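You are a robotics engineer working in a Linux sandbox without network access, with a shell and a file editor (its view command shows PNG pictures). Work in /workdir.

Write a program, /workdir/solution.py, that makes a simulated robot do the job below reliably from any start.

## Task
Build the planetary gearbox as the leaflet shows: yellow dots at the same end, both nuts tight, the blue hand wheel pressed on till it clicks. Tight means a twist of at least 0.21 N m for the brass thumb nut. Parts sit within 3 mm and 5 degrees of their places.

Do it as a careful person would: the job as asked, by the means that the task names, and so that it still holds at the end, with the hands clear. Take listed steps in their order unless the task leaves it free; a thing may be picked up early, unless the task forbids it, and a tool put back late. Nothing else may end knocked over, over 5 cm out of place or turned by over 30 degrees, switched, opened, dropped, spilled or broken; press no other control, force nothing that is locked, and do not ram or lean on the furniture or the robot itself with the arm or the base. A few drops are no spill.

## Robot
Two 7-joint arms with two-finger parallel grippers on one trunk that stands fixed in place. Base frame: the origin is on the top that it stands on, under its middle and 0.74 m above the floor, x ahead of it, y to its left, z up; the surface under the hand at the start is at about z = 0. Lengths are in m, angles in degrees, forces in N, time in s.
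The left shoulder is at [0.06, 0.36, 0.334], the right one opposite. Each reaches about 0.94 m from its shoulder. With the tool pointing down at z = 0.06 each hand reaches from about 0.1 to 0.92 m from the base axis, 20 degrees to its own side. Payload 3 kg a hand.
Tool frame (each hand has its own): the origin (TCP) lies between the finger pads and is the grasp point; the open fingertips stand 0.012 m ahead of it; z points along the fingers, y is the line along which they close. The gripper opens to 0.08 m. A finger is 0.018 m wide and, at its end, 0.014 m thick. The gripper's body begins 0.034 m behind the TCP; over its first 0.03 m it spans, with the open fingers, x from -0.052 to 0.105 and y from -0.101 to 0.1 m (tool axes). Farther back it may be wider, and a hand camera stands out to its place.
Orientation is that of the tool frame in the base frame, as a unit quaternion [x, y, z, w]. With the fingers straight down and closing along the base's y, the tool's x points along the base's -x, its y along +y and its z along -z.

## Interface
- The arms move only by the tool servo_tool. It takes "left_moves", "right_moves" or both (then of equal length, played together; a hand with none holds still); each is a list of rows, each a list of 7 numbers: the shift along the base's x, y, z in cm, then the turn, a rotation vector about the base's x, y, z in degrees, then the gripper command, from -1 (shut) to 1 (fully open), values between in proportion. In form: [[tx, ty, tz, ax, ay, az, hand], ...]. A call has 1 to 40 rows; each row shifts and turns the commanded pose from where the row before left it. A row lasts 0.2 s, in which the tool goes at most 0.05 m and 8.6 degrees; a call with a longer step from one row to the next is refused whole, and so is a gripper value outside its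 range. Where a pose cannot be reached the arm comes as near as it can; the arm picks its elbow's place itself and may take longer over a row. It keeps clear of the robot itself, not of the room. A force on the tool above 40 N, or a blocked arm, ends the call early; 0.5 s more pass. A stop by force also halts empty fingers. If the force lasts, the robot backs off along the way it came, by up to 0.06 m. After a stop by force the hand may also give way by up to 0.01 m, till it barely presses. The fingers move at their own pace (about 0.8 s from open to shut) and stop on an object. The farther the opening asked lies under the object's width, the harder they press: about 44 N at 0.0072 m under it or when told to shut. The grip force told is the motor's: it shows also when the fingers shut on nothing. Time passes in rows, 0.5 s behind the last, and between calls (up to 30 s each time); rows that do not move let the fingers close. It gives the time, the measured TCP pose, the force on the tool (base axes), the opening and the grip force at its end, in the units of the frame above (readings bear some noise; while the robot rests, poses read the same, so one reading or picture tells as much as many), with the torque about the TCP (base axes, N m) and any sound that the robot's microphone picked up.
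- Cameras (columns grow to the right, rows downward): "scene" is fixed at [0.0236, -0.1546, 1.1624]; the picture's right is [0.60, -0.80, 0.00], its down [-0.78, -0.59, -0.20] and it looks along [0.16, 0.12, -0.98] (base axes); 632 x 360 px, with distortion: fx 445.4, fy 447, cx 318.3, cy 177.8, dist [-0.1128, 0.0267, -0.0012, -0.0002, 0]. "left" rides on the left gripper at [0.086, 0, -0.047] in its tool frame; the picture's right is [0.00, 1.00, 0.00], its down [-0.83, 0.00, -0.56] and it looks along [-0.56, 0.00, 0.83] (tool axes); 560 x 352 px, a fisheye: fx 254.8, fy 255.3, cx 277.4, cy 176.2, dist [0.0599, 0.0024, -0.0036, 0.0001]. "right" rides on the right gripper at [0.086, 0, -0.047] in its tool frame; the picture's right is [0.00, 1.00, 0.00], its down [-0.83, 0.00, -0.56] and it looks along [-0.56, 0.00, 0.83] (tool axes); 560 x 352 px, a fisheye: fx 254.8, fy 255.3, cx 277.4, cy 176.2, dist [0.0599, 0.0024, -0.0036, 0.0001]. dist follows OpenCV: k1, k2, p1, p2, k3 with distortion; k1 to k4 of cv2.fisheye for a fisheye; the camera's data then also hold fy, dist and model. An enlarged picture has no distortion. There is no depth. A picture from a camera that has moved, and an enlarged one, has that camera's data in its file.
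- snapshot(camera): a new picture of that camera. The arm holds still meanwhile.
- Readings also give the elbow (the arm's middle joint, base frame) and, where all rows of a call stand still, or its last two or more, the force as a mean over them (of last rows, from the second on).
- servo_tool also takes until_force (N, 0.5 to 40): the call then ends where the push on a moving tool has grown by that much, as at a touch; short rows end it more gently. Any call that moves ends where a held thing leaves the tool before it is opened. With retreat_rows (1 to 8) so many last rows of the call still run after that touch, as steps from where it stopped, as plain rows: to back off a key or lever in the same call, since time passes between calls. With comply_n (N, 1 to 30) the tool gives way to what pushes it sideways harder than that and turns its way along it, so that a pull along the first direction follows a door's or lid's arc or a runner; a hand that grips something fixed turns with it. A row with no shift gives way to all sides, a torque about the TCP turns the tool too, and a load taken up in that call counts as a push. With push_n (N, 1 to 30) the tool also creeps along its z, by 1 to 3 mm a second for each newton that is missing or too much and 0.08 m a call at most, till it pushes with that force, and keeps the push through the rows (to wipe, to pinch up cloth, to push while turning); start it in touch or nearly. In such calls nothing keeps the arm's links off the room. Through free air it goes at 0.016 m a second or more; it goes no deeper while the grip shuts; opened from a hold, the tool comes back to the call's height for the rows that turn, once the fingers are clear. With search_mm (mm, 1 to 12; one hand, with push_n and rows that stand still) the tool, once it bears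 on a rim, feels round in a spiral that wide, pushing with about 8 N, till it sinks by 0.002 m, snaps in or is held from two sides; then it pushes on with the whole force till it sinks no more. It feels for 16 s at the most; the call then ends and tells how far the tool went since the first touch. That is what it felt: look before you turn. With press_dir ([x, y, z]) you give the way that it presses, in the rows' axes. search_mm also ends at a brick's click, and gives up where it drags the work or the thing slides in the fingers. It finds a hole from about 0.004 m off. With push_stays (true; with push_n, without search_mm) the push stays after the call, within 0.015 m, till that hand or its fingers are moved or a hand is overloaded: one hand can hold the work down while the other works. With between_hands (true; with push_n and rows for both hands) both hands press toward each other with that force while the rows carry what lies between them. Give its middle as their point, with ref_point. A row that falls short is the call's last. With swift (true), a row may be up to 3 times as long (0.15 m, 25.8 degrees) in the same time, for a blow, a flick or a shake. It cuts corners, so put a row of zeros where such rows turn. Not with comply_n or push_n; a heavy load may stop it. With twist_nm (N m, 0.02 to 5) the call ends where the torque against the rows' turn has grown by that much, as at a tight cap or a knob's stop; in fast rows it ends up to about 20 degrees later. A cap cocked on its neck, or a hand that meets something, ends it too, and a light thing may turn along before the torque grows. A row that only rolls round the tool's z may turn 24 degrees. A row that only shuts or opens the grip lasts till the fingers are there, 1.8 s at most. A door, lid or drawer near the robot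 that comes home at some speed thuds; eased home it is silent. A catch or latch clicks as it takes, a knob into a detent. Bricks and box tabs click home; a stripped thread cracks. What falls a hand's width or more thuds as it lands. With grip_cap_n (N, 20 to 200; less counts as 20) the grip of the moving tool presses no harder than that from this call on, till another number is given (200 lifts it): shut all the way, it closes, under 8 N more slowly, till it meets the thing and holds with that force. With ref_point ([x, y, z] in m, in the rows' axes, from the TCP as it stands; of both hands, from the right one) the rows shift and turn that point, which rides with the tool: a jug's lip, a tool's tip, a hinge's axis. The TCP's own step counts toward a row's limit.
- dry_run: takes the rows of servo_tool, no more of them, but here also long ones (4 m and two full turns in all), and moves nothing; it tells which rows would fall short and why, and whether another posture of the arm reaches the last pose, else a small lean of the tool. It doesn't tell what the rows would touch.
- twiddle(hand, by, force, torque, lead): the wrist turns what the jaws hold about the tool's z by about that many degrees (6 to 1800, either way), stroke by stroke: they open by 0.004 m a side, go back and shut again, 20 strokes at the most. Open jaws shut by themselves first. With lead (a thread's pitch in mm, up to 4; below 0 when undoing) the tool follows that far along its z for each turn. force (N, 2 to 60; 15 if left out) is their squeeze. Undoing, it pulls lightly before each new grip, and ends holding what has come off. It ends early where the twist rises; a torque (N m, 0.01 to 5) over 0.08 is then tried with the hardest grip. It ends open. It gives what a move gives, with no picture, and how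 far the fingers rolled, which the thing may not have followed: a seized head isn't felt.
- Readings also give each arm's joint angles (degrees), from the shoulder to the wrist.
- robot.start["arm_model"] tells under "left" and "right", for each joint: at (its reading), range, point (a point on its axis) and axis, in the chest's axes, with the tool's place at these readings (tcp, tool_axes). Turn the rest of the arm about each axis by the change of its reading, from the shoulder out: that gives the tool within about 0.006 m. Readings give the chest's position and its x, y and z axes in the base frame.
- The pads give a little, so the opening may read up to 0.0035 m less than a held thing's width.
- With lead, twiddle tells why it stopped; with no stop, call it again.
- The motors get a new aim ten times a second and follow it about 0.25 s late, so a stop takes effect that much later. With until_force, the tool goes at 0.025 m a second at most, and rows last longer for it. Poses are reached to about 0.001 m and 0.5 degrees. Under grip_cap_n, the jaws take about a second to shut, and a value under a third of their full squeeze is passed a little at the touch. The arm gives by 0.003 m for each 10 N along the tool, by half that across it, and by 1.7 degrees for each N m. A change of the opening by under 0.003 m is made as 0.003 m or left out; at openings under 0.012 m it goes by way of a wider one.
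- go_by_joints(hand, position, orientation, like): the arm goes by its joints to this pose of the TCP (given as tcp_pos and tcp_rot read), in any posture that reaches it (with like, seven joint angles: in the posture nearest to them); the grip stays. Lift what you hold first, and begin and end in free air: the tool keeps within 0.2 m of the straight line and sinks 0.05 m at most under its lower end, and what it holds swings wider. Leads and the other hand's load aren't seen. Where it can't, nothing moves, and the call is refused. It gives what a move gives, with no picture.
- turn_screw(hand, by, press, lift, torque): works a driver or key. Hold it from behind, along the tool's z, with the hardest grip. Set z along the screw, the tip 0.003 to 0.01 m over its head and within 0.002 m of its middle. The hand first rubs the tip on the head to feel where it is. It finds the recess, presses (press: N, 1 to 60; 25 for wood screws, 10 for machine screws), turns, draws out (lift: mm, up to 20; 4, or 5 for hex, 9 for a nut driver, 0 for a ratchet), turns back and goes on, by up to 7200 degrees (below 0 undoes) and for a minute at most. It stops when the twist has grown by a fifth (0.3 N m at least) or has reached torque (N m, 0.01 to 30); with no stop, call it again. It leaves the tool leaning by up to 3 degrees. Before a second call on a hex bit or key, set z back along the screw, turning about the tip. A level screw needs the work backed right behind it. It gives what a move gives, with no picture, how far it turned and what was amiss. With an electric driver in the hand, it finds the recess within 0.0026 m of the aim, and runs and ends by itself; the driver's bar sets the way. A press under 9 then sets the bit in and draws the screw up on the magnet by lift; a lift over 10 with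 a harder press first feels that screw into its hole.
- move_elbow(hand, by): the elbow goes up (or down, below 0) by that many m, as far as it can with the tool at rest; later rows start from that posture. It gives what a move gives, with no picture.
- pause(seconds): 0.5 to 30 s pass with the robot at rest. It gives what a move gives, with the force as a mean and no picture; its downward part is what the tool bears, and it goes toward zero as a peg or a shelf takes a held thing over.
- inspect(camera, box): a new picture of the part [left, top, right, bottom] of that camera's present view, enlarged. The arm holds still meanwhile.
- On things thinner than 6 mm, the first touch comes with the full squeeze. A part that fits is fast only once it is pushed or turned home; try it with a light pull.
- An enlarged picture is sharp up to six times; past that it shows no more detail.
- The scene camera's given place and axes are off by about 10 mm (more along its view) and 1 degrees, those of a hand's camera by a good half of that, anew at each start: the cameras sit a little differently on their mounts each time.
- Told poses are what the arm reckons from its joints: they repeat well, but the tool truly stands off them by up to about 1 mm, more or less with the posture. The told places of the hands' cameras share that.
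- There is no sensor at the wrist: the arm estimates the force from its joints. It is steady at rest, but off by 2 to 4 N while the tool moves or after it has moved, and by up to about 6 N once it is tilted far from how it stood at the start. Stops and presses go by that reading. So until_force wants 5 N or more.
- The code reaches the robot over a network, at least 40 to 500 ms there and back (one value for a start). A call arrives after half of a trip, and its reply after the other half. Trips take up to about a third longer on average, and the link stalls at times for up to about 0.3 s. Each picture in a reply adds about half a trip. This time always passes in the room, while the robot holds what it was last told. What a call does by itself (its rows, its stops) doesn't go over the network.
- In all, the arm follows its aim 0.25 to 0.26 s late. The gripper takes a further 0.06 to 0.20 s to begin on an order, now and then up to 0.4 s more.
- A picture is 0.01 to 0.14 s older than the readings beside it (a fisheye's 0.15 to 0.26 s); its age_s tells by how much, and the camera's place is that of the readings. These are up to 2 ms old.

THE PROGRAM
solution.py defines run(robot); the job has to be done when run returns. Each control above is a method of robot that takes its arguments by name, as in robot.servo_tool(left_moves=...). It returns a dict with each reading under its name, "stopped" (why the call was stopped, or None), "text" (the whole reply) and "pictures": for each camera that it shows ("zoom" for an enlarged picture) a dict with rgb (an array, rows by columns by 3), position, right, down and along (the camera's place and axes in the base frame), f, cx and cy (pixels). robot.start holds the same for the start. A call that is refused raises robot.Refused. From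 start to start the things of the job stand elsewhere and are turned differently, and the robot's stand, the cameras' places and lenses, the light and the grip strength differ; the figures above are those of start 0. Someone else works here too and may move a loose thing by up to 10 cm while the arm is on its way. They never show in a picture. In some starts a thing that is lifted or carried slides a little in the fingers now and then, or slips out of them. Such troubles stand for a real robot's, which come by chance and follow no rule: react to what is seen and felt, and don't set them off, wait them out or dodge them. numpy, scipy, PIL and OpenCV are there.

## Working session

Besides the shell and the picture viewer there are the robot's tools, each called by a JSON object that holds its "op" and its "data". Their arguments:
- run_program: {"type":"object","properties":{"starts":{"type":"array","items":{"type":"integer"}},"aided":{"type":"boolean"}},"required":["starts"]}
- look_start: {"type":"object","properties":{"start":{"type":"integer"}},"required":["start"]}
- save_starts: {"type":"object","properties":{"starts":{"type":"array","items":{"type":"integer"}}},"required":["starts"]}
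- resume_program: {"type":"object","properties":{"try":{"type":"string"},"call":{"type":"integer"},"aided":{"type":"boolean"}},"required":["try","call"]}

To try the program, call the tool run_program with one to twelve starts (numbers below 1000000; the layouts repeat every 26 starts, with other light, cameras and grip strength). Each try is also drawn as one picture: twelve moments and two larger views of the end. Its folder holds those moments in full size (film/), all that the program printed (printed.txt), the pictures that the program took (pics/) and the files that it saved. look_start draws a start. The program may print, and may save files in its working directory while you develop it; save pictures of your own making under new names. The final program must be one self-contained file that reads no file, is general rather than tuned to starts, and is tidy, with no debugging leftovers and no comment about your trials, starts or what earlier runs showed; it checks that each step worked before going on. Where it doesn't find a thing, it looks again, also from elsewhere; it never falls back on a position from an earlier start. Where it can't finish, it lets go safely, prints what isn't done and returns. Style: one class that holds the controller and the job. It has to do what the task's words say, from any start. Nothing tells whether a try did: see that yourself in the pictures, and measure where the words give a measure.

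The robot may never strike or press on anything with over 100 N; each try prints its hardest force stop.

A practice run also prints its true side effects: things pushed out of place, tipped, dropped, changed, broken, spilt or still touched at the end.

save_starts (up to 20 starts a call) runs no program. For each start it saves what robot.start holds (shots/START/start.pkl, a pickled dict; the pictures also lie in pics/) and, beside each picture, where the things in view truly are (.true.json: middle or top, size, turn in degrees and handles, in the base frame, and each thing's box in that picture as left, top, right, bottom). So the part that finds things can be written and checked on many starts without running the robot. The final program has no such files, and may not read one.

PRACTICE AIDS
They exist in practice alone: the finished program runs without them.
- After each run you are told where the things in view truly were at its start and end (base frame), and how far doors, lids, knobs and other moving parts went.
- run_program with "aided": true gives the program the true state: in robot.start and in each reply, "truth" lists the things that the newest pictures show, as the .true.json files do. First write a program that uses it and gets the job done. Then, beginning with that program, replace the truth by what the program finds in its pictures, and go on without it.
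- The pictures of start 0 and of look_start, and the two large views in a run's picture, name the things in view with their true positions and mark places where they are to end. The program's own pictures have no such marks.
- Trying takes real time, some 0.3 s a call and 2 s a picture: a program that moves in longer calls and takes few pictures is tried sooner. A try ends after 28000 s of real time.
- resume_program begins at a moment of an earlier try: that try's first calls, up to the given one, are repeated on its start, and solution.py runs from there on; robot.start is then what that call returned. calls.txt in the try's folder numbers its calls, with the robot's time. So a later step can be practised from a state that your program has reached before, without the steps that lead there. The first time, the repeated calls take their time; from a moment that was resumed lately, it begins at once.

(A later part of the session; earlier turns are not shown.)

```bash
cd /workdir; cat src/a_head.py src/b_motion.py
```

```text
"""Builds the planetary gearbox of the leaflet with two arms and their hand cameras.

Parts are found by fitting their edges to enlarged pictures. Before each part goes
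on, the same camera measures both the part in the fingers and the base under it.
Lengths are in m and angles in degrees, but the shapes of the parts are in mm.
"""
from types import SimpleNamespace

import cv2
import numpy as np
from scipy import ndimage
from scipy.optimize import least_squares
from scipy.spatial.distance import cdist
from scipy.spatial.transform import Rotation

MM = 0.001
HANDS = ('left', 'right')


# ---------------------------------------------------------------- geometry

def turn(axis, degrees):
    """Rotation matrices about a base axis."""
    a = np.radians(np.asarray(degrees, float))
    i, j = {'x': (1, 2), 'y': (2, 0), 'z': (0, 1)}[axis]
    m = np.tile(np.eye(3), a.shape + (1, 1))
    m[..., i, i] = m[..., j, j] = np.cos(a)
    m[..., j, i] = np.sin(a)
    m[..., i, j] = -np.sin(a)
    return m


def frame(position=(0, 0, 0), rotation=np.eye(3)):
    """Poses as 4 x 4 matrices."""
    shape = np.broadcast_shapes(np.shape(position)[:-1], np.shape(rotation)[:-2])
    pose = np.tile(np.eye(4), shape + (1, 1))
    pose[..., :3, :3], pose[..., :3, 3] = rotation, position
    return pose


def upright(position, yaw=0.0):
    return frame(position, turn('z', yaw))


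def on_table(pose):
    return upright(pose[:3, 3] * [1, 1, 0], yaw_of(pose))


def pointing_down(position, yaw=0.0, lean=0.0):
    """Tool poses; at yaw 0 the camera looks along +x, and lean turns it downward."""
    return frame(position, turn('z', yaw) @ turn('y', 180.0 + np.asarray(lean)))


def shifted(pose, by):
    return frame(pose[..., :3, 3] + by, pose[..., :3, :3])


def raised(pose, by):
    return shifted(pose, [0, 0, by])


def nudged(pose, step):
    """A pose shifted along its own axes and turned about them (radians)."""
    return pose @ frame(step[:3], Rotation.from_rotvec(step[3:]).as_matrix())


def difference(a, b):
    """The step for nudged() that leads from pose a to pose b."""
    d = inverse(a) @ b
    return np.r_[d[:3, 3], Rotation.from_matrix(d[:3, :3]).as_rotvec()]


def inverse(pose):
    return np.linalg.inv(pose)


def transposed(m):
    return np.swapaxes(m, -1, -2)


def carry(pose, points):
    return points @ transposed(pose[..., :3, :3]) + pose[..., None, :3, 3]


def yaw_of(pose):
    return np.degrees(np.arctan2(-pose[..., 0, 1], pose[..., 1, 1]))


def length(v):
    return np.linalg.norm(v, axis=-1)


def unit(v):
    return v / (length(v)[..., None] + 1e-12)


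def heading(degrees):
    a = np.radians(degrees)
    return np.stack([np.cos(a), np.sin(a), 0 * a], -1)


def apart(a, b):
    """Level distance between two poses."""
    return length(a[..., :2, 3] - b[..., :2, 3])


def lattice(*axes):
    return np.stack(np.meshgrid(*axes, indexing='ij'), -1).reshape(-1, len(axes)).astype(float)


# ---------------------------------------------------------------- the parts

ALWAYS, NEAR, FAR = 0, 1, -1  # on which side of a part an edge shows


def circle(radius, z, at=(0, 0), side=ALWAYS, span=(0, 360), count=40):
    """Edge samples: point, tangent and side."""
    a = span[0] + (np.arange(count) + 0.5) / count * (span[1] - span[0])
    return np.c_[(heading(a) * radius + [*at, z]) * MM, heading(a + 90), np.full(count, side)]


def line(a, b, z, side=ALWAYS, count=12):
    a, b = np.array([*a, z]) * MM, np.array([*b, z]) * MM
    points = a + (np.arange(count)[:, None] + 0.5) / count * (b - a)
    return np.c_[points, np.tile([*unit(b - a), side], (count, 1))]


def shape(edges, columns, **more):
    """A part: its edges, and the upright columns (x, y, radius, foot, top) that fill it."""
    columns = np.array(columns, float) * MM
    return SimpleNamespace(edges=np.concatenate(edges), columns=columns, height=columns[:, 4].max(),
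                           radius=(length(columns[:, :2]) + columns[:, 2]).max(), **more)


POSTS = ((70, 0), (-62, 0))
PINS = [tuple(27 * heading(a)[:2]) for a in (0, 120, 240)]
PLATE = ((90, -55), (90, 55), (-90, 55), (-90, -55))
BRIDGE_EDGES = [circle(4.5, 8, (53, 0), count=20),
                circle(11.4, 7.8, POSTS[0], FAR, (-110, 110), 16), circle(11.4, 7.8, POSTS[1], FAR, (70, 290), 16),
                circle(11.4, 0.3, POSTS[0], NEAR, (-110, 110), 16), circle(11.4, 0.3, POSTS[1], NEAR, (70, 290), 16),
                *[line(a, b, z, side) for z, side in ((7.8, FAR), (0.3, NEAR)) for a, b in (
                    ((34, -9.9), (62, -9.9)), ((62, 9.9), (34, 9.9)),
                    ((-54, -9.9), (-34, -9.9)), ((-34, 9.9), (-54, 9.9)))],
                *[circle(4.2, 7, post, count=12) for post in POSTS]]
BRIDGE_COLUMNS = [(x, 0, 11.4, 0, 8) for x in (-62, -51, -40, -29, 29, 39, 49, 60, 70)]
RING_EDGES = [circle(48.3, 9.7, count=80), circle(48.3, 0.5, side=NEAR, count=80), circle(44.2, 10, count=80)]
RING_COLUMNS = [(0, 0, 48.5, 20, 24.3)]

# Redness, blueness and brightness against the table: the usual values, and how far they may stray.
TINTS = {
    'yellow': ((0.09, -0.32, -0.1), (0.08, 0.14, 0.9)),
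    'brass': ((0.15, -0.3, -0.2), (0.12, 0.14, 1.3)),
    'orange': ((0.32, -0.15, -0.2), (0.15, 0.11, 0.9)),
    'red': ((0.52, -0.03, -0.6), (0.25, 0.1, 0.9)),
    'green': ((-0.28, -0.25, -0.7), (0.18, 0.16, 1.0)),
    'blue': ((-0.22, 0.18, -0.1), (0.13, 0.12, 1.0)),
    'white': ((0, 0, 0.2), (0.05, 0.07, 0.65)),
    'grey': ((0, 0.02, -0.35), (0.06, 0.08, 0.6)),
    'steel': ((0, 0, 0.2), (0.05, 0.1, 1.2)),
    'black': ((0, 0, -1.4), (0.08, 0.12, 0.9)),
}

# mark: height, then circles (x, y, radius) by which a part is spotted on the table.
# tints: radii of rings round the mark, and their colours.
# grip: width between the pads, and height of the TCP over the part's foot.
PARTS = {
    'base': shape(
        [circle(6.1, 12, (74.5, -36), count=32), circle(4, 43.2, count=20),
         *[circle(4, 30.2, pin, count=20) for pin in PINS],
         *[line(PLATE[i - 1], PLATE[i], z, side, 30) for i in range(4) for z, side in ((11.2, FAR), (0.8, NEAR))]],
        [(0, 0, 4, 0, 44.5), *[(*pin, 4, 0, 31.5) for pin in PINS], *[(*post, 4, 0, 99) for post in POSTS],
         *[(x, y, 12, 0, 10) for x, y in lattice(np.linspace(-79, 79, 9), np.linspace(-44, 44, 5))]],
        mark=(12, (74.5, -36), (6.1,)), tints=((3, 'yellow'), (11, 'black')), count=1),
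    'sun gear': shape(
        [circle(7.1, 19), circle(4.5, 18.8), circle(7.4, 10, side=NEAR), circle(9.5, 9.8)],
        [(0, 0, 7.4, 0, 19), (0, 0, 13.5, 0, 8)],
        mark=(19, (0, 0), (7.3, 4.4)), tints=((5.9, 'yellow'),), count=1, grip=(14.8, 23.5)),
    'planet gear': shape(
        [circle(8.7, 19), circle(4.6, 18.9), circle(9, 10, side=NEAR), circle(12.3, 10)],
        [(0, 0, 9, 0, 19), (0, 0, 16.5, 0, 8)],
        mark=(19, (0, 0), (8.8, 4.4)), tints=((6.6, 'orange'),), count=6, grip=(18, 23.5)),
    'lower ring gear': shape(
        [*RING_EDGES, circle(9.5, 43.3), circle(2.8, 63.8, count=12)],
        [*RING_COLUMNS, (0, 0, 13.5, 34, 41), (0, 0, 4, 43, 64)],
        mark=(10, (0, 0), (48.3,)), tints=((46.2, 'white'),), count=1, grip=(8, 57.5)),
    'spacer sleeve': shape(
        [circle(8.8, 25), circle(5.5, 25.4), circle(4.3, 24.2), circle(8.8, 0.4, side=NEAR)],
        [(0, 0, 8.8, 0, 25.4)],
        mark=(25, (0, 0), (8.8, 4.8)), tints=((7.1, 'steel'),), count=4, grip=(17.6, 28)),
    'pin bridge': shape(
        [*BRIDGE_EDGES, circle(14, 8), *[circle(4, 25.2, pin, count=12) for pin in PINS],
         *[circle(32, z, side=side, span=(a, a + 130), count=24)
           for a in (25, 205) for z, side in ((7.8, FAR), (0.3, NEAR))]],
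        [*BRIDGE_COLUMNS, (0, 0, 32, 0, 8), *[(*pin, 4, 0, 26) for pin in PINS]],
        mark=(8, (53, 0), (4.5,)), tints=((2, 'yellow'), (7.5, 'grey')), count=1, grip=(64, 14)),
    'upper ring gear': shape(
        [*RING_EDGES, circle(6.2, 53.3), circle(12.5, 24.3)],
        [*RING_COLUMNS, (0, 0, 7.5, 24, 53.3)],
        mark=(10, (0, 0), (48.3,)), tints=((46.2, 'green'),), count=1, grip=(15, 47)),
    'bearing bridge': shape(
        [*BRIDGE_EDGES, circle(17.6, 7.5), circle(10.4, 2.7),
         *[circle(23.7, z, side=side, span=(a, a + 120), count=24)
           for a in (30, 210) for z, side in ((7.8, FAR), (0.3, NEAR))]],
        [*BRIDGE_COLUMNS, (0, 0, 23.7, 0, 2.5)],
        mark=(8, (53, 0), (4.5,)), tints=((2, 'yellow'), (7.5, 'red')), count=1, grip=(47.4, 14)),
    'ball bearing': shape(
        [circle(17.3, 10.8), circle(14.5, 11), circle(10.5, 11), circle(7.7, 10.8), circle(17.5, 0.4, side=NEAR)],
        [(0, 0, 17.5, 0, 11)],
        mark=(11, (0, 0), (17.3, 14.5, 10.5, 7.7)), tints=((16, 'steel'),), count=1, grip=(35, 18)),
    'thumb nut': shape(
        [circle(12.9, 15), circle(4.3, 15), circle(13.7, 5.3, side=NEAR)],
        [(0, 0, 14, 5, 15)],
        mark=(15, (0, 0), (13.4, 4.3)), tints=((9, 'brass'),), count=2, grip=(28, 17)),
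    'hand wheel': shape(
        [circle(19.2, 19, side=FAR, count=60), circle(19.3, 18, side=NEAR), circle(19.5, 0.5, side=NEAR, count=60)],
        [(0, 0, 20, 0, 19.5)],
        mark=(19, (0, 0), (19.4,)), tints=((12, 'blue'),), count=1, grip=(39.5, 17)),
}

# The leaflet's steps: the part, its places on the base, and the height of its foot when it is
# home, when it first meets what it goes onto, and when the fingers can follow it no further.
STEPS = [SimpleNamespace(kind=kind, seat=upright(np.array([*place, home]) * MM),
                         entry=(entry - home) * MM, slide=(last - home) * MM)
         for kind, places, home, entry, last in (
             ('sun gear', [(0, 0)], 12, 44.5, 22.5),
             ('planet gear', PINS, 12, 31.5, 12),
             ('lower ring gear', [(0, 0)], 12, 31.5, 12),
             ('spacer sleeve', POSTS, 12, 99, 40),
             ('pin bridge', [(0, 0)], 37.4, 99, 37.4),
             ('planet gear', PINS, 45.4, 64, 45.4),
             ('upper ring gear', [(0, 0)], 45.4, 64, 45.4),
             ('spacer sleeve', POSTS, 45.4, 99, 45.4),
             ('bearing bridge', [(0, 0)], 70.8, 99, 70.8),
             ('ball bearing', [(0, 0)], 73.5, 99, 73.5),
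             ('thumb nut', POSTS, 78.8, 99, 78.8),
             ('hand wheel', [(0, 0)], 85, 99, 85))
         for place in places]


# ---------------------------------------------------------------- the robot

JOINT_AXES = 'zyzyzyz'
CAMERA_TURN = np.array([[0, -0.8273, -0.5617], [1, 0, 0], [0, -0.5617, 0.8273]])
PARKED = np.array([0, -40, 0, 100, 0, 80, -30.0])

# Balls that cover an arm: link (7 is the tool), centre in that link's frame, radius.
ARM_BALLS = np.array([
    *[(0, 0, y, 0, 0.06) for y in (-0.075, 0, 0.075)], (1, 0, 0, 0.11, 0.062), (1, 0, 0, 0.17, 0.06),
    (1, 0, 0, 0.23, 0.06), (2, 0.03, 0, -0.03, 0.06), *[(3, 0, y, 0, 0.056) for y in (-0.06, 0, 0.06)],
    (3, -0.06, 0, 0.06, 0.06), (3, -0.0825, 0, 0.12, 0.06), (4, 0, 0, -0.19, 0.06),
    *[(4, 0, y, z, r) for s in (-1, 1)
      for y, z, r in ((0.05 * s, -0.15, 0.04), (0.075 * s, -0.08, 0.035), (0.08 * s, 0, 0.05))],
    (5, 0, 0, 0, 0.055), (5, -0.088, 0, -0.01, 0.046), (5, -0.088, 0, 0.04, 0.046),
    (7, 0, 0, -0.125, 0.046), (7, 0, 0, -0.09, 0.036),
    *[(7, 0, y, z, 0.032) for y in (-0.072, -0.04, 0.04, 0.072) for z in (-0.085, -0.125)]])
ARM_LINKS = ARM_BALLS[:, 0].astype(int)

# Points on the gripper's body, its side box and its camera, and on one finger with the jaws shut.
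BODY_POINTS = MM * np.concatenate([
    lattice(np.linspace(-16, 16, 5), np.linspace(-98, 98, 25), [-35]),
    lattice([-21, 21], np.linspace(-101, 101, 26), [-44, -60]),
    lattice([-10, 0, 10], [-102, 102], [-44, -60]),
    lattice([-52, -44, -36, -28], [-16, -8, 0, 8, 16], [-46]), lattice([-52], [-16, 0, 16], [-62, -82]),
    [(x, y, z) for y in (-13, -4, 4, 13)
     for x, z in ((69, -62), (76, -57), (84, -52), (91, -47), (98, -57), (105, -68), (84, -82))],
    [(x, 0, -95 + x / 2.4) for x in range(30, 70, 7)]])
FINGER_POINTS = MM * np.concatenate([
    lattice(np.linspace(-9, 9, 5), np.linspace(0, 14, 4), [12]), lattice([-9, 0, 9], [0, 7, 14], [-5]),
    lattice([-10, 0, 10], [20], [-16]), lattice([-10, 0, 10], [12, 26], [-27])])

# Balls that cover the mast, and the foot of an arm (from the ground under its shoulder).
MAST_BALLS = np.array([(0, 0, 0.01, 0.055), (0, 0, 0.04, 0.053), (-0.05, 0, 0.95, 0.13),
                       *[(x, y, 0.105, 0.018) for x in np.linspace(-0.07, 0.058, 7) for y in (-0.015, 0.015)],
                       *[(-0.02 * z, 0, z, 0.026) for z in np.arange(0.13, 0.85, 0.03)]])
FOOT_BALLS = np.array([(0, 0, 0, 0.075), (0, 0, 0.04, 0.068), *[(0, 0, z, 0.059) for z in (0.08, 0.12, 0.16, 0.2, 0.24, 0.28)],
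                       *[(x, y, 0.02, 0.055) for x in (-0.05, -0.1) for y in (-0.04, 0.04)], (-0.06, 0, 0.08, 0.06)])

# The map of the table top: corner, cell size and number of cells along x and y.
MAP_CORNER, MAP_CELL, MAP_SHAPE = np.array([0.0, -1.0]), 0.0025, (296, 680)
MAP_POINTS = lattice(*[MAP_CORNER[i] + MAP_CELL * np.arange(MAP_SHAPE[i]) for i in (0, 1)], [0]).reshape(*MAP_SHAPE, 3)
MAP_X, MAP_Y = MAP_POINTS[..., 0], MAP_POINTS[..., 1]
MAP_MIDDLE = (np.abs(MAP_X - 0.27) < 0.17) & (np.abs(MAP_Y + 0.08) < 0.36)


# Where each hand first looks at the table.
SURVEY = {'left': [(0.17, 0.3), (0.46, 0.3), (0.46, 0.03), (0.17, 0.03)],
          'right': [(0.17, -0.24), (0.46, -0.24), (0.46, -0.5), (0.15, -0.52), (0.42, -0.74)]}


Stuck = RuntimeError


class GearboxBuilder:
    """The controller of both arms, and the job."""

    def __init__(self, robot):
        self.robot = robot
        self.now = robot.start
        self.random = np.random.default_rng(0)
        self.arms = {hand: self.arm_of(hand) for hand in HANDS}
        self.loose = []      # parts seen on the table
        self.fitted = []     # (kind, pose on the base) of what is built
        self.base = None
        self.seen, self.bare = np.zeros((2, *MAP_SHAPE), bool)
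        self.clutter = None  # distances to whatever is neither table nor a part
        self.views = []      # the wide views of the table
        self.wall_x, self.wall_y = 0.70, -0.52

    def note(self, *words):
        pass

    # ------------------------------------------------------------ kinematics

    def arm_of(self, hand):
        """Link lengths, camera and state of one arm."""
        model = self.now['arm_model'][hand]
        points = np.array(model['point'] + [model['tcp']]) + self.now['chest position']
        axes, signs, links = np.eye(3), [], []
        for i, name in enumerate(JOINT_AXES):
            signs.append(np.sign(axes[:, 'xyz'.index(name)] @ model['axis'][i]))
            axes = axes @ turn(name, signs[i] * model['at'][i])
            links.append(axes.T @ (points[i + 1] - points[i]))
        lens = self.now['pictures'][hand]
        offset = (lens['position'] - self.now[hand + '_tcp_pos']) @ self.camera_axes(lens) @ CAMERA_TURN.T
        return SimpleNamespace(
            shoulder=points[0], signs=np.array(signs), links=np.array(links), limits=np.array(model['range']),
< truncated lines 327-339 >
        axes, point, poses = np.eye(3), arm.shoulder, []
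        for i, name in enumerate(JOINT_AXES):
            axes = axes @ turn(name, angles[:, i])
            poses.append(frame(point, axes))
            point = point + axes @ arm.links[i]
        return np.stack(poses + [frame(point, axes @ arm.tool)], 1)

    def solutions(self, hand, pose):
        """All postures that reach a tool pose, for a fine sweep of the last joint."""
        arm = self.arms[hand]
        upper, fore = arm.links[1] + arm.links[2], arm.links[3] + arm.links[4]
        roll = np.arange(*arm.limits[6], 2.0) * arm.signs[6]
        flange = pose[:3, :3] @ arm.tool.T
        wrist = flange @ turn('z', -roll)
        span = pose[:3, 3] - flange @ arm.links[6] - wrist @ arm.links[5] - arm.shoulder
        a, b = length(upper), length(fore)
        with np.errstate(invalid='ignore', divide='ignore'):
            elbow = np.degrees(np.arccos((length(span) ** 2 - a * a - b * b) / (2 * a * b))
                               + np.arctan2(upper[0], upper[2]) - np.arctan2(fore[0], fore[2]))
            bend = turn('y', elbow)
            own, span, pin = unit(upper + bend @ fore), unit(span), wrist[:, :, 1]
            along, slant = (bend[:, :, 2] * own).sum(1), (pin * span).sum(1)
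            across = pin - slant[:, None] * span
            swing = np.arccos(-along * slant / (np.sqrt(1 - along ** 2) * length(across)))[:, None]
            own_side, across, found = unit(bend[:, :, 2] - along[:, None] * own), unit(across), []
            for way in (1, -1):
                side = np.cos(swing) * across + way * np.sin(swing) * np.cross(span, across)
                top = (np.stack([span, side, np.cross(span, side)], 2)
                       @ np.stack([own, own_side, np.cross(own, own_side)], 1))
                rest = transposed(top @ bend) @ wrist
                for flip in (1, -1):
                    found.append(np.c_[np.degrees(np.c_[
                        np.arctan2(flip * top[:, 1, 2], flip * top[:, 0, 2]), flip * np.arccos(top[:, 2, 2]),
                        np.arctan2(flip * top[:, 2, 1], -flip * top[:, 2, 0]), np.radians(elbow),
                        np.arctan2(-rest[:, 0, 1], rest[:, 1, 1]), np.arctan2(-rest[:, 2, 0], rest[:, 2, 2])]), roll])
            middle = arm.limits.mean(1)
            joints = (np.concatenate(found) * arm.signs - middle + 180) % 360 - 180 + middle
            return joints[self.limit_room(hand, joints) > 1.5]

    def limit_room(self, hand, joints):
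        limits = self.arms[hand].limits
        return np.minimum(joints - limits[:, 0], limits[:, 1] - joints).min(-1)

    # ------------------------------------------------------------ clearance

    @staticmethod
    def other(hand):
        return HANDS[1 - HANDS.index(hand)]

    @staticmethod
    def hand_points(opening):
        finger = FINGER_POINTS + [0, opening / 2, 0]
        return np.concatenate([BODY_POINTS, finger, finger * [1, -1, 1]])

    @staticmethod
    def columns_of(kind, pose):
        """The columns of a part that stands at a pose."""
        columns = PARTS[kind].columns
        feet = carry(pose, columns[:, [0, 1, 3]])
        return np.c_[feet[:, :2], columns[:, 2], feet[:, 2], feet[:, 2] + columns[:, 4] - columns[:, 3]]

    def columns(self, without=None):
        """The columns of all known parts."""
        things = [(part.kind, part.pose) for part in self.loose if part is not without]
        if self.base is not None:
            things += [('base', self.base)] + [(kind, self.base @ seat) for kind, seat in self.fitted]
        return np.concatenate([np.empty((0, 5))] + [self.columns_of(*thing) for thing in things])

    def ball_centres(self, poses):
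        links = poses[:, ARM_LINKS]
        return np.einsum('nkij,kj->nki', links[..., :3, :3], ARM_BALLS[:, 1:4]) + links[..., :3, 3]

    def robot_balls(self, hand, other_joints=None):
        """Balls that cover what this hand's arm must keep off: mast, feet and the other arm."""
        other = self.other(hand)
        poses = self.link_poses(other, self.joints(other) if other_joints is None else other_joints)
        gripper = carry(poses[0, 7], np.array([[0, -0.06, -0.03], [0, 0, -0.03], [0, 0.06, -0.03], [0.07, 0, -0.06]]))
        feet = [FOOT_BALLS + [*self.arms[side].shoulder[:2], 0, 0] for side in HANDS]
        return np.concatenate([MAST_BALLS, np.c_[self.ball_centres(poses)[0], ARM_BALLS[:, 4]],
                               np.c_[gripper, np.full(4, 0.055)], *feet])

    @staticmethod
    def ball_gap(points, radii, balls):
        """Least gap between balls and each row of points."""
        flat = points.reshape(-1, 3)
        reach = balls[:, 3:] + np.max(radii) + 0.06
        balls = balls[((balls[:, :3] > flat.min(0) - reach) & (balls[:, :3] < flat.max(0) + reach)).all(1)]
        if not len(balls):
            return np.full(len(points), 0.06)
        return ((cdist(flat, balls[:, :3]) - balls[:, 3]).min(1).reshape(points.shape[:2]) - radii).min(1)

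    @staticmethod
    def column_gap(points, radii, columns):
        """Least gap between columns, taken as reaching down to the table, and each row of points."""
        flat = points.reshape(-1, 3)
        reach = np.max(radii) + 0.04
        low, high = flat.min(0) - reach, flat.max(0) + reach
        columns = columns[((columns[:, :2] + columns[:, 2:3] > low[:2]) & (columns[:, :2] - columns[:, 2:3] < high[:2])).all(1)
                          & (columns[:, 4] > low[2])]
        if not len(columns):
            return np.full(len(points), 0.04)
        beside, above = cdist(flat[:, :2], columns[:, :2]) - columns[:, 2], flat[:, 2:] - columns[:, 4]
        gap = np.where((beside > 0) & (above > 0), np.hypot(beside, above), np.maximum(beside, above))
        return (gap.min(1).reshape(points.shape[:2]) - radii).min(1)

    def room_gap(self, points, radii):
        """Least gap between the walls or the clutter on the table and each row of points."""
        x, y, z = np.moveaxis(points, -1, 0)
        gap = np.minimum(np.minimum(self.wall_x - x, x + 0.45), y - self.wall_y)
        if self.clutter is None:
            near = np.minimum(z - 0.12, np.maximum((z - 1.3 * (x - 0.46)) / 1.64, z - 0.3))
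        else:
            cells = (points.reshape(-1, 3) - [*MAP_CORNER, 0]).T / (2 * MAP_CELL)
            near = ndimage.map_coordinates(self.clutter, cells, order=1, mode='nearest').reshape(z.shape)
            near += np.maximum(np.maximum(z - 0.4, -x), 0)
        return (np.minimum(gap, near) - radii).min(1)

    def hand_gap(self, hand, poses, opening, columns, other_joints=None):
        """Gaps of the gripper at some poses: to the parts, and to the room and the robot."""
        points = carry(poses, self.hand_points(opening))
        table = points[:, :len(BODY_POINTS), 2].min(1)
        robot = self.ball_gap(points, 0, self.robot_balls(hand, other_joints))
        return np.minimum(self.column_gap(points, 0, columns), table), np.minimum(self.room_gap(points, 0), robot)

    def arm_gap(self, hand, joints, other_joints=None):
        """Gap of the arm's links to the room, the parts and the rest of the robot."""
        centres, radii = self.ball_centres(self.link_poses(hand, joints)), ARM_BALLS[:, 4]
        moving, outer, inner = ARM_LINKS > 1, ARM_LINKS > 3, ARM_LINKS < 2
        own = length(centres[:, outer, None] - centres[:, None, inner]) - radii[outer, None] - radii[inner]
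        return np.min([self.room_gap(centres[:, moving], radii[moving]), own.min((1, 2)),
                       self.ball_gap(centres[:, moving], radii[moving], self.robot_balls(hand, other_joints)),
                       self.column_gap(centres[:, outer], radii[outer], self.columns()) + 0.02,
                       (centres[..., 2] - radii).min(1) - 0.02], 0)

    def travel_gap(self, hand, joints):
        """Gap of the whole arm and its load in free air."""
        arm = self.arms[hand]
        tools = self.link_poses(hand, joints)[:, 7]
        points = self.hand_points(arm.opening)[::3]
        if arm.load:
            columns = PARTS[arm.load.kind].columns
            rim = columns[:, None, :3] * [1, 1, 0] + columns[:, None, 2:3] * heading(np.arange(0, 360, 30))
            points = np.r_[points, carry(arm.load.pose, rim.reshape(-1, 3))]
        points = carry(tools, points)
        return np.min([self.arm_gap(hand, joints), self.room_gap(points, 0), points[..., 2].min(1) - 0.02,
                       self.ball_gap(points, 0, self.robot_balls(hand)),
                       self.column_gap(points, 0, self.columns())], 0)

    # ------------------------------------------------------------ planning

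    def posture(self, hand, poses, other_joints=None):
        """The best (cost, joints) at the first pose from which the arm can follow the others, or None."""
        first = trail = cost = None
        for pose in poses:
            joints = self.solutions(hand, pose)
            joints = joints[(joints[:, 5] < 140) & (joints[:, 3] > 32)]
            if len(joints):
                gap = self.arm_gap(hand, joints, other_joints)
                joints, gap = joints[gap > 0.008], gap[gap > 0.008]
            if not len(joints):
                return None
            strain = (np.clip(1 - self.limit_room(hand, joints) / 20, 0, 1) ** 2
                      + 2 * np.clip(1 - gap / 0.05, 0, 1) ** 2 + np.clip(1 - joints[:, 3] / 70, 0, 1))
            if first is None:
                first, trail = joints, joints
                cost = (strain + length(joints[:, [0, 2, 4]] * [0.3, 1, 1]) / 150
                        + length(joints - self.joints(hand)) / 500)
                continue
            steps = cdist(trail, joints)
            nearest, fits = steps.argmin(1), steps.min(1) < 40
            if not fits.any():
                return None
            first, trail, cost = first[fits], joints[nearest][fits], (cost + strain[nearest] / len(poses))[fits]
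        return cost.min(), first[cost.argmin()]

    def way_is_free(self, hand, a, b):
        count = int(np.abs(b - a).max() / 2.5) + 3
        gap = self.travel_gap(hand, np.linspace(a, b, count))
        tips = self.link_poses(hand, np.linspace(a, b, count))[:, 7, :3, 3]
        straight = length(np.cross(tips - tips[0], unit(tips[-1] - tips[0]))).max() < 0.17
        wanted = np.minimum(0.02, np.minimum(gap[0] + 0.15 * length(tips - tips[0]),
                                             gap[-1] + 0.15 * length(tips - tips[-1])) - 0.004)
        return (gap > wanted).all() and straight and tips[:, 2].min() > tips[[0, -1], 2].min() - 0.04

    def route(self, hand, goal, direct=True):
        """Postures that lead to the goal through free air, or None."""
        start = self.joints(hand)
        if direct and self.way_is_free(hand, start, goal):
            return [goal]
        from_start, to_goal = [[start]], [[goal]]
        for attempt in range(160):
            spread = min(attempt / 60, 1.0)
            ends = [side[self.random.integers(len(side))][-1] for side in (from_start, to_goal)]
            share = 0.5 + spread * self.random.uniform(-0.5, 0.5)
            via = ends[0] + share * (ends[1] - ends[0]) + spread * self.random.normal(0, 20, 7) * (attempt % 2)
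            if not attempt % 2:
                tips = self.link_poses(hand, [*ends, via])[:, 7]
                place = tips[0, :3, 3] + share * (tips[1, :3, 3] - tips[0, :3, 3]) + spread * self.random.normal(0, 0.08, 3)
                place[2] = tips[:2, 2, 3].min() + 0.02 + 0.3 * spread * self.random.random()
                options = self.solutions(hand, frame(place, tips[2, :3, :3]))
                if not len(options):
                    continue
                via = options[length(options - via).argmin()]
            if self.limit_room(hand, via) < 3 or via[3] < 32 or self.travel_gap(hand, via)[0] < 0.02:
                continue
            links = []
            for side in (from_start, to_goal):
                nearest = sorted(side, key=lambda way: length(way[-1] - via) + 60 * len(way))[:2]
                way = next((way for way in nearest if self.way_is_free(hand, way[-1], via)), None)
                if way:
                    links.append(way + [via])
                    side.append(links[-1])
            if len(links) == 2:
                return links[0][1:] + links[1][-2::-1]
        return None

    # ------------------------------------------------------------ moving

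    def take_reply(self, hand, reply):
        """Keeps a move's readings, and tells why it was stopped, if it was."""
        self.now = reply
        if reply['stopped']:
            self.arms[hand].aim = self.tool(hand)
        return reply['stopped']

    def travel(self, hand, goal):
        """Takes the arm through free air to a posture."""
        for attempt in range(3):
            if np.abs(goal - self.joints(hand)).max() < 0.5:
                return True
            route = self.route(hand, goal, direct=attempt == 0)
            if route is None:
                return False
            try:
                for joints in route:
                    pose = self.link_poses(hand, joints)[0, 7]
                    reply = self.robot.go_by_joints(
                        hand=hand, position=pose[:3, 3].tolist(), like=joints.tolist(),
                        orientation=Rotation.from_matrix(pose[:3, :3]).as_quat().tolist())
                    self.arms[hand].aim = pose
                    if self.take_reply(hand, reply):
                        return False
                return True
            except self.robot.Refused:
                continue
        return False

    def rows(self, hand, pose, speed=0.15):
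        """Rows that take the commanded pose straight to another."""
        arm = self.arms[hand]
        shift = pose[:3, 3] - arm.aim[:3, 3]
        twist = Rotation.from_matrix(pose[:3, :3] @ arm.aim[:3, :3].T).as_rotvec(degrees=True)
        count = int(np.clip(np.ceil(max(length(shift) / (0.2 * speed), length(twist) / 8)), 1, 36))
        return [[*(100 * shift / count).tolist(), *(twist / count).tolist(), arm.opening / 0.04 - 1]] * count

    def still(self, hand, count):
        return [[0] * 6 + [self.arms[hand].opening / 0.04 - 1]] * count

    def servo(self, hand, rows, **options):
        """Plays rows, and tells why they were stopped, if they were."""
        arm = self.arms[hand]
        for row in rows:
            arm.aim = frame(arm.aim[:3, 3] + np.array(row[:3]) / 100,
                            Rotation.from_rotvec(row[3:6], degrees=True).as_matrix() @ arm.aim[:3, :3])
        return self.take_reply(hand, self.robot.servo_tool(**{hand + '_moves': rows}, **options))

    def move(self, hand, pose, speed=0.15, rest=0, **options):
        return self.servo(hand, self.rows(hand, pose, speed) + self.still(hand, rest), **options)

    def park(self, hand):
        return np.abs(self.joints(hand) - PARKED).max() < 8 or self.travel(hand, PARKED)
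```

```bash
cd /workdir; sed -n 28,56p src/b_motion.py; cat src/c_vision.py
```

```text
        model = self.now['arm_model'][hand]
        points = np.array(model['point'] + [model['tcp']]) + self.now['chest position']
        axes, signs, links = np.eye(3), [], []
        for i, name in enumerate(JOINT_AXES):
            signs.append(np.sign(axes[:, 'xyz'.index(name)] @ model['axis'][i]))
            axes = axes @ turn(name, signs[i] * model['at'][i])
            links.append(axes.T @ (points[i + 1] - points[i]))
        lens = self.now['pictures'][hand]
        offset = (lens['position'] - self.now[hand + '_tcp_pos']) @ self.camera_axes(lens) @ CAMERA_TURN.T
        return SimpleNamespace(
            shoulder=points[0], signs=np.array(signs), links=np.array(links), limits=np.array(model['range']),
            tool=axes.T @ np.array(model['tool_axes']).T, lens=lens, told_mount=frame(offset, CAMERA_TURN),
            mount=frame(offset, CAMERA_TURN), aim=self.tool(hand), opening=0.08, load=None)

    def tool(self, hand):
        return frame(self.now[hand + '_tcp_pos'], Rotation.from_quat(self.now[hand + '_tcp_rot']).as_matrix())

    def joints(self, hand):
        return np.array(self.now[hand + '_joint angles'])

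    def link_poses(self, hand, joints):
        """Poses of the seven links and the tool, for rows of joint angles."""
        arm = self.arms[hand]
        angles = np.atleast_2d(joints) * arm.signs
        axes, point, poses = np.eye(3), arm.shoulder, []
        for i, name in enumerate(JOINT_AXES):
            axes = axes @ turn(name, angles[:, i])
            poses.append(frame(point, axes))
            point = point + axes @ arm.links[i]
    # ------------------------------------------------------------ pictures

    @staticmethod
    def camera_axes(picture):
        return np.c_[picture['right'], picture['down'], picture['along']]

    def pixels(self, hand, tool, points):
        """Where points lie in the whole (fisheye) picture of a hand's camera."""
        lens = self.arms[hand].lens
        seen = carry(inverse(tool @ self.arms[hand].mount), points)
        off = np.arctan2(length(seen[..., :2]), seen[..., 2])
        off = off * np.polyval([*lens['dist'][3::-1], 1], np.minimum(off, 1.4) ** 2)
        return off[..., None] * unit(seen[..., :2]) * [lens['f'], lens['fy']] + [lens['cx'], lens['cy']]

    def look(self, hand, centre, radius):
        """An enlarged picture of a ball of space."""
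        arm, tool = self.arms[hand], self.tool(hand)
        size = np.array(arm.lens['rgb'].shape[1::-1])
        middle = self.pixels(hand, tool, np.array([centre]))[0]
        half = np.clip(arm.lens['f'] * np.arctan2(radius, length((tool @ arm.mount)[:3, 3] - centre)), 40, 150)
        middle = np.clip(middle, [half + 30, half], size - [half + 30, half])
        reply = self.robot.inspect(camera=hand, box=[int(v) for v in (*(middle - half), *(middle + half))])
        picture = reply['pictures']['zoom']
        tool = frame(self.tool(hand)[:3, 3], self.camera_axes(picture) @ CAMERA_TURN.T)
        return SimpleNamespace(hand=hand, tool=tool, rgb=picture['rgb'].astype(np.float32), f=picture['f'],
                               centre=np.array([picture['cx'], picture['cy']]), opening=self.now[hand + '_width'],
                               joints={side: self.joints(side) for side in HANDS})

    def camera(self, view):
        return view.tool @ self.arms[view.hand].mount

    def project(self, view, points):
        seen = carry(inverse(self.camera(view)), points)
        return view.f * seen[..., :2] / np.maximum(seen[..., 2:], 0.01) + view.centre

    def on_level(self, view, pixel, z):
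        """The point at height z that a pixel shows."""
        camera = self.camera(view)
        ray = camera[:3, :3] @ [*((pixel - view.centre) / view.f), 1]
        return camera[:3, 3] + ray * (z - camera[2, 3]) / min(ray[2], -0.05)

    def scale(self, view, point):
        """Pixels to the metre at a point."""
        return view.f / max(carry(inverse(self.camera(view)), point[None])[0, 2], 0.02)

    @staticmethod
    def sample(image, pixels, outside=0.0):
        pixels = pixels.astype(np.float32)
        return cv2.remap(image, pixels[..., 0], pixels[..., 1], cv2.INTER_LINEAR, borderValue=[outside] * 4)

    @staticmethod
    def slopes(image, blur):
        """Edge directions as doubled angles, of length one at a clear edge and zero on plain ground."""
        smooth = cv2.GaussianBlur(image, (0, 0), blur)
        u, v = cv2.Sobel(smooth, -1, 1, 0), cv2.Sobel(smooth, -1, 0, 1)
        uu, vv, uv = (u * u).sum(2), (v * v).sum(2), (u * v).sum(2)
        floor = 8 * np.nanmedian((uu + vv)[::3, ::3]) + 20
        return np.nan_to_num(np.dstack([uu - vv, 2 * uv]) / (uu + vv + floor)[..., None])

    def from_above(self, view, z, corner, cell, cells):
        """The picture laid onto the level z, with x along its rows; NaN where it shows nothing."""
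        grid = lattice(corner[0] + cell * np.arange(cells[0]), corner[1] + cell * np.arange(cells[1]), [z])
        middle = self.on_level(view, np.array(view.rgb.shape[1::-1]) / 2, z)
        smooth = cv2.GaussianBlur(view.rgb, (0, 0), max(0.4 * cell * self.scale(view, middle), 0.3))
        return self.sample(smooth, self.project(view, grid).reshape(*cells, 2), np.nan)

    # ------------------------------------------------------------ fitting shapes

    def visible_edges(self, view, kind, pose, blockers=()):
        """The edge samples of a part that this view can show."""
        edges, eye = PARTS[kind].edges, self.camera(view)[:3, 3]
        points = carry(pose, edges[:, :3])
        rays = eye - points
        facing = (np.cross(edges[:, 3:6], [0, 0, 1]) @ pose[:3, :3].T * rays).sum(1)
        pixels = self.project(view, points)
        keep = ((edges[:, 6] * facing >= 0) & (pixels > 4).all(1)
                & (pixels < np.array(view.rgb.shape[1::-1]) - 5).all(1))
        tips = carry(view.tool, np.array([[0, s * (view.opening / 2 + y), z] for s in (-1, 1)
                                          for y, z in ((0.009, 0.003), (0.016, -0.015))]))
        fingers = np.c_[tips[:, :2], np.full(4, 0.0105), tips[:, 2] - 0.01, tips[:, 2] + 0.01]
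        own = self.columns_of(kind, pose) + [0, 0, -0.0008, 0.0005, -0.0005]
        for x, y, radius, foot, top in np.concatenate([own[own[:, 4] > own[:, 3] + 0.012], fingers, *blockers]):
            enter, leave = [np.clip((z - points[:, 2]) / rays[:, 2], 0, 1) for z in (foot, top)]
            away = [x, y] - points[:, :2]
            nearest = np.clip((away * rays[:, :2]).sum(1) / (length(rays[:, :2]) ** 2 + 1e-12), enter, leave)
            keep &= (leave <= enter) | (length(away - nearest[:, None] * rays[:, :2]) > radius)
        return edges[keep]

    def outline(self, view, edges, pose):
        """Pixels and normals of edge samples."""
        pixels = self.project(view, carry(pose, edges[:, :3]))
        along = unit(self.project(view, carry(pose, edges[:, :3] + 1e-4 * edges[:, 3:6])) - pixels)
        return pixels, along[:, ::-1] * [1, -1]

    def search(self, view, kind, guesses, reach, grain, blockers=()):
        """Slides each guess over the picture by up to reach, and gives the pose whose edges fit best."""
        middle = carry(guesses[0], PARTS[kind].edges[:, :3]).mean(0)
        scale = self.scale(view, middle)
        step = max(grain * scale, 1.0)
        slopes = self.slopes(view.rgb, step)
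        shifts = lattice(*[step * np.arange(-int(reach * scale / step), int(reach * scale / step) + 1)] * 2)
        best, found = -1.0, guesses[0]
        for guess in guesses:
            edges = self.visible_edges(view, kind, guess, blockers)
            if len(edges) < 12:
                continue
            pixels, normals = self.outline(view, edges, guess)
            doubled = np.c_[normals[:, 0] ** 2 - normals[:, 1] ** 2, 2 * normals.prod(1)]
            scores = (self.sample(slopes, shifts[:, None] + pixels) * doubled).sum((1, 2)) / (len(edges) + 20)
            if scores.max() > best:
                middle = carry(guess, edges[:, :3]).mean(0)
                target = self.on_level(view, self.project(view, middle[None])[0] + shifts[scores.argmax()], middle[2])
                best, found = scores.max(), shifted(guess, target - middle)
        return found

    def edge_offsets(self, view, pixels, normals, width):
        """How far along each normal the nearest clear edge lies, and how clear it is."""
        steps = np.arange(-width - 1.5, width + 1.6, 0.5)
        points = pixels[:, None] + steps[:, None] * normals[:, None]
        along = normals[:, None, ::-1] * [1, -1]
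        profile = np.mean([self.sample(view.rgb, points + k * along) for k in (-3, -1.5, 0, 1.5, 3)], 0)
        slope, steps = length(profile[:, 3:] - profile[:, :-3]), (steps[3:] + steps[:-3]) / 2
        peaks = (slope[:, 1:-1] >= slope[:, :-2]) & (slope[:, 1:-1] > slope[:, 2:])
        best = (peaks * slope[:, 1:-1] * np.exp(-(steps[1:-1] / width) ** 2)).argmax(1)
        rows = np.arange(len(pixels))
        before, peak, after = (slope[rows, best + k] for k in range(3))
        offsets = steps[best + 1] + np.clip(0.25 * (before - after) / np.minimum(before - 2 * peak + after, -1e-6), -0.5, 0.5)
        noise = np.median(length(view.rgb[::4, 2::4][:, :-1] - view.rgb[::4, ::4][:, :-1])) * 0.45 + 0.5
        return offsets, np.clip(peak / noise / 3 - 0.5, 0, 1) * peaks[rows, best]

    def refine(self, view, kind, pose, spread, prior=None, blockers=(), width=1.5 * MM):
        """Fits a pose to the picture's edges.

        spread tells how far (m and degrees, on the part's axes) it may lie from the prior.
        Gives the pose, the share of the edges that were found and the weight matrix of the fit.
        """
        prior = pose if prior is None else prior
        stiffness = np.diag(1 / np.r_[spread[:3], np.radians(spread[3:])] ** 2)
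        fit = SimpleNamespace(kind=kind, pose=pose, support=0.0, weight=np.zeros((6, 6)))
        scale = self.scale(view, carry(pose, PARTS[kind].edges[:, :3]).mean(0))
        fine = max(1.5, 0.3 * MM * scale)
        for reach in np.geomspace(max(width * scale, fine), fine, 5):
            edges = self.visible_edges(view, kind, fit.pose, blockers)
            if len(edges) < 12:
                return fit
            pixels, normals = self.outline(view, edges, fit.pose)
            offsets, clear = self.edge_offsets(view, pixels, normals, reach)
            slopes = np.stack([((self.project(view, carry(nudged(fit.pose, step), edges[:, :3])) - pixels)
                                * normals).sum(1) / 1e-5 for step in 1e-5 * np.eye(6)], 1)
            step, strayed = np.zeros(6), difference(prior, fit.pose)
            for _ in range(4):
                misses = (offsets - slopes @ step) / (reach / 2)
                weights = clear / (1 + misses ** 2) ** 2 / reach ** 2
                fit.weight = slopes.T @ (weights[:, None] * slopes)
                step = np.linalg.solve(fit.weight + stiffness, slopes.T @ (weights * offsets) - stiffness @ strayed)
            fit.pose = nudged(fit.pose, step)
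            fit.support = np.mean(clear * (np.abs(misses) < 1.2))
        return fit
```

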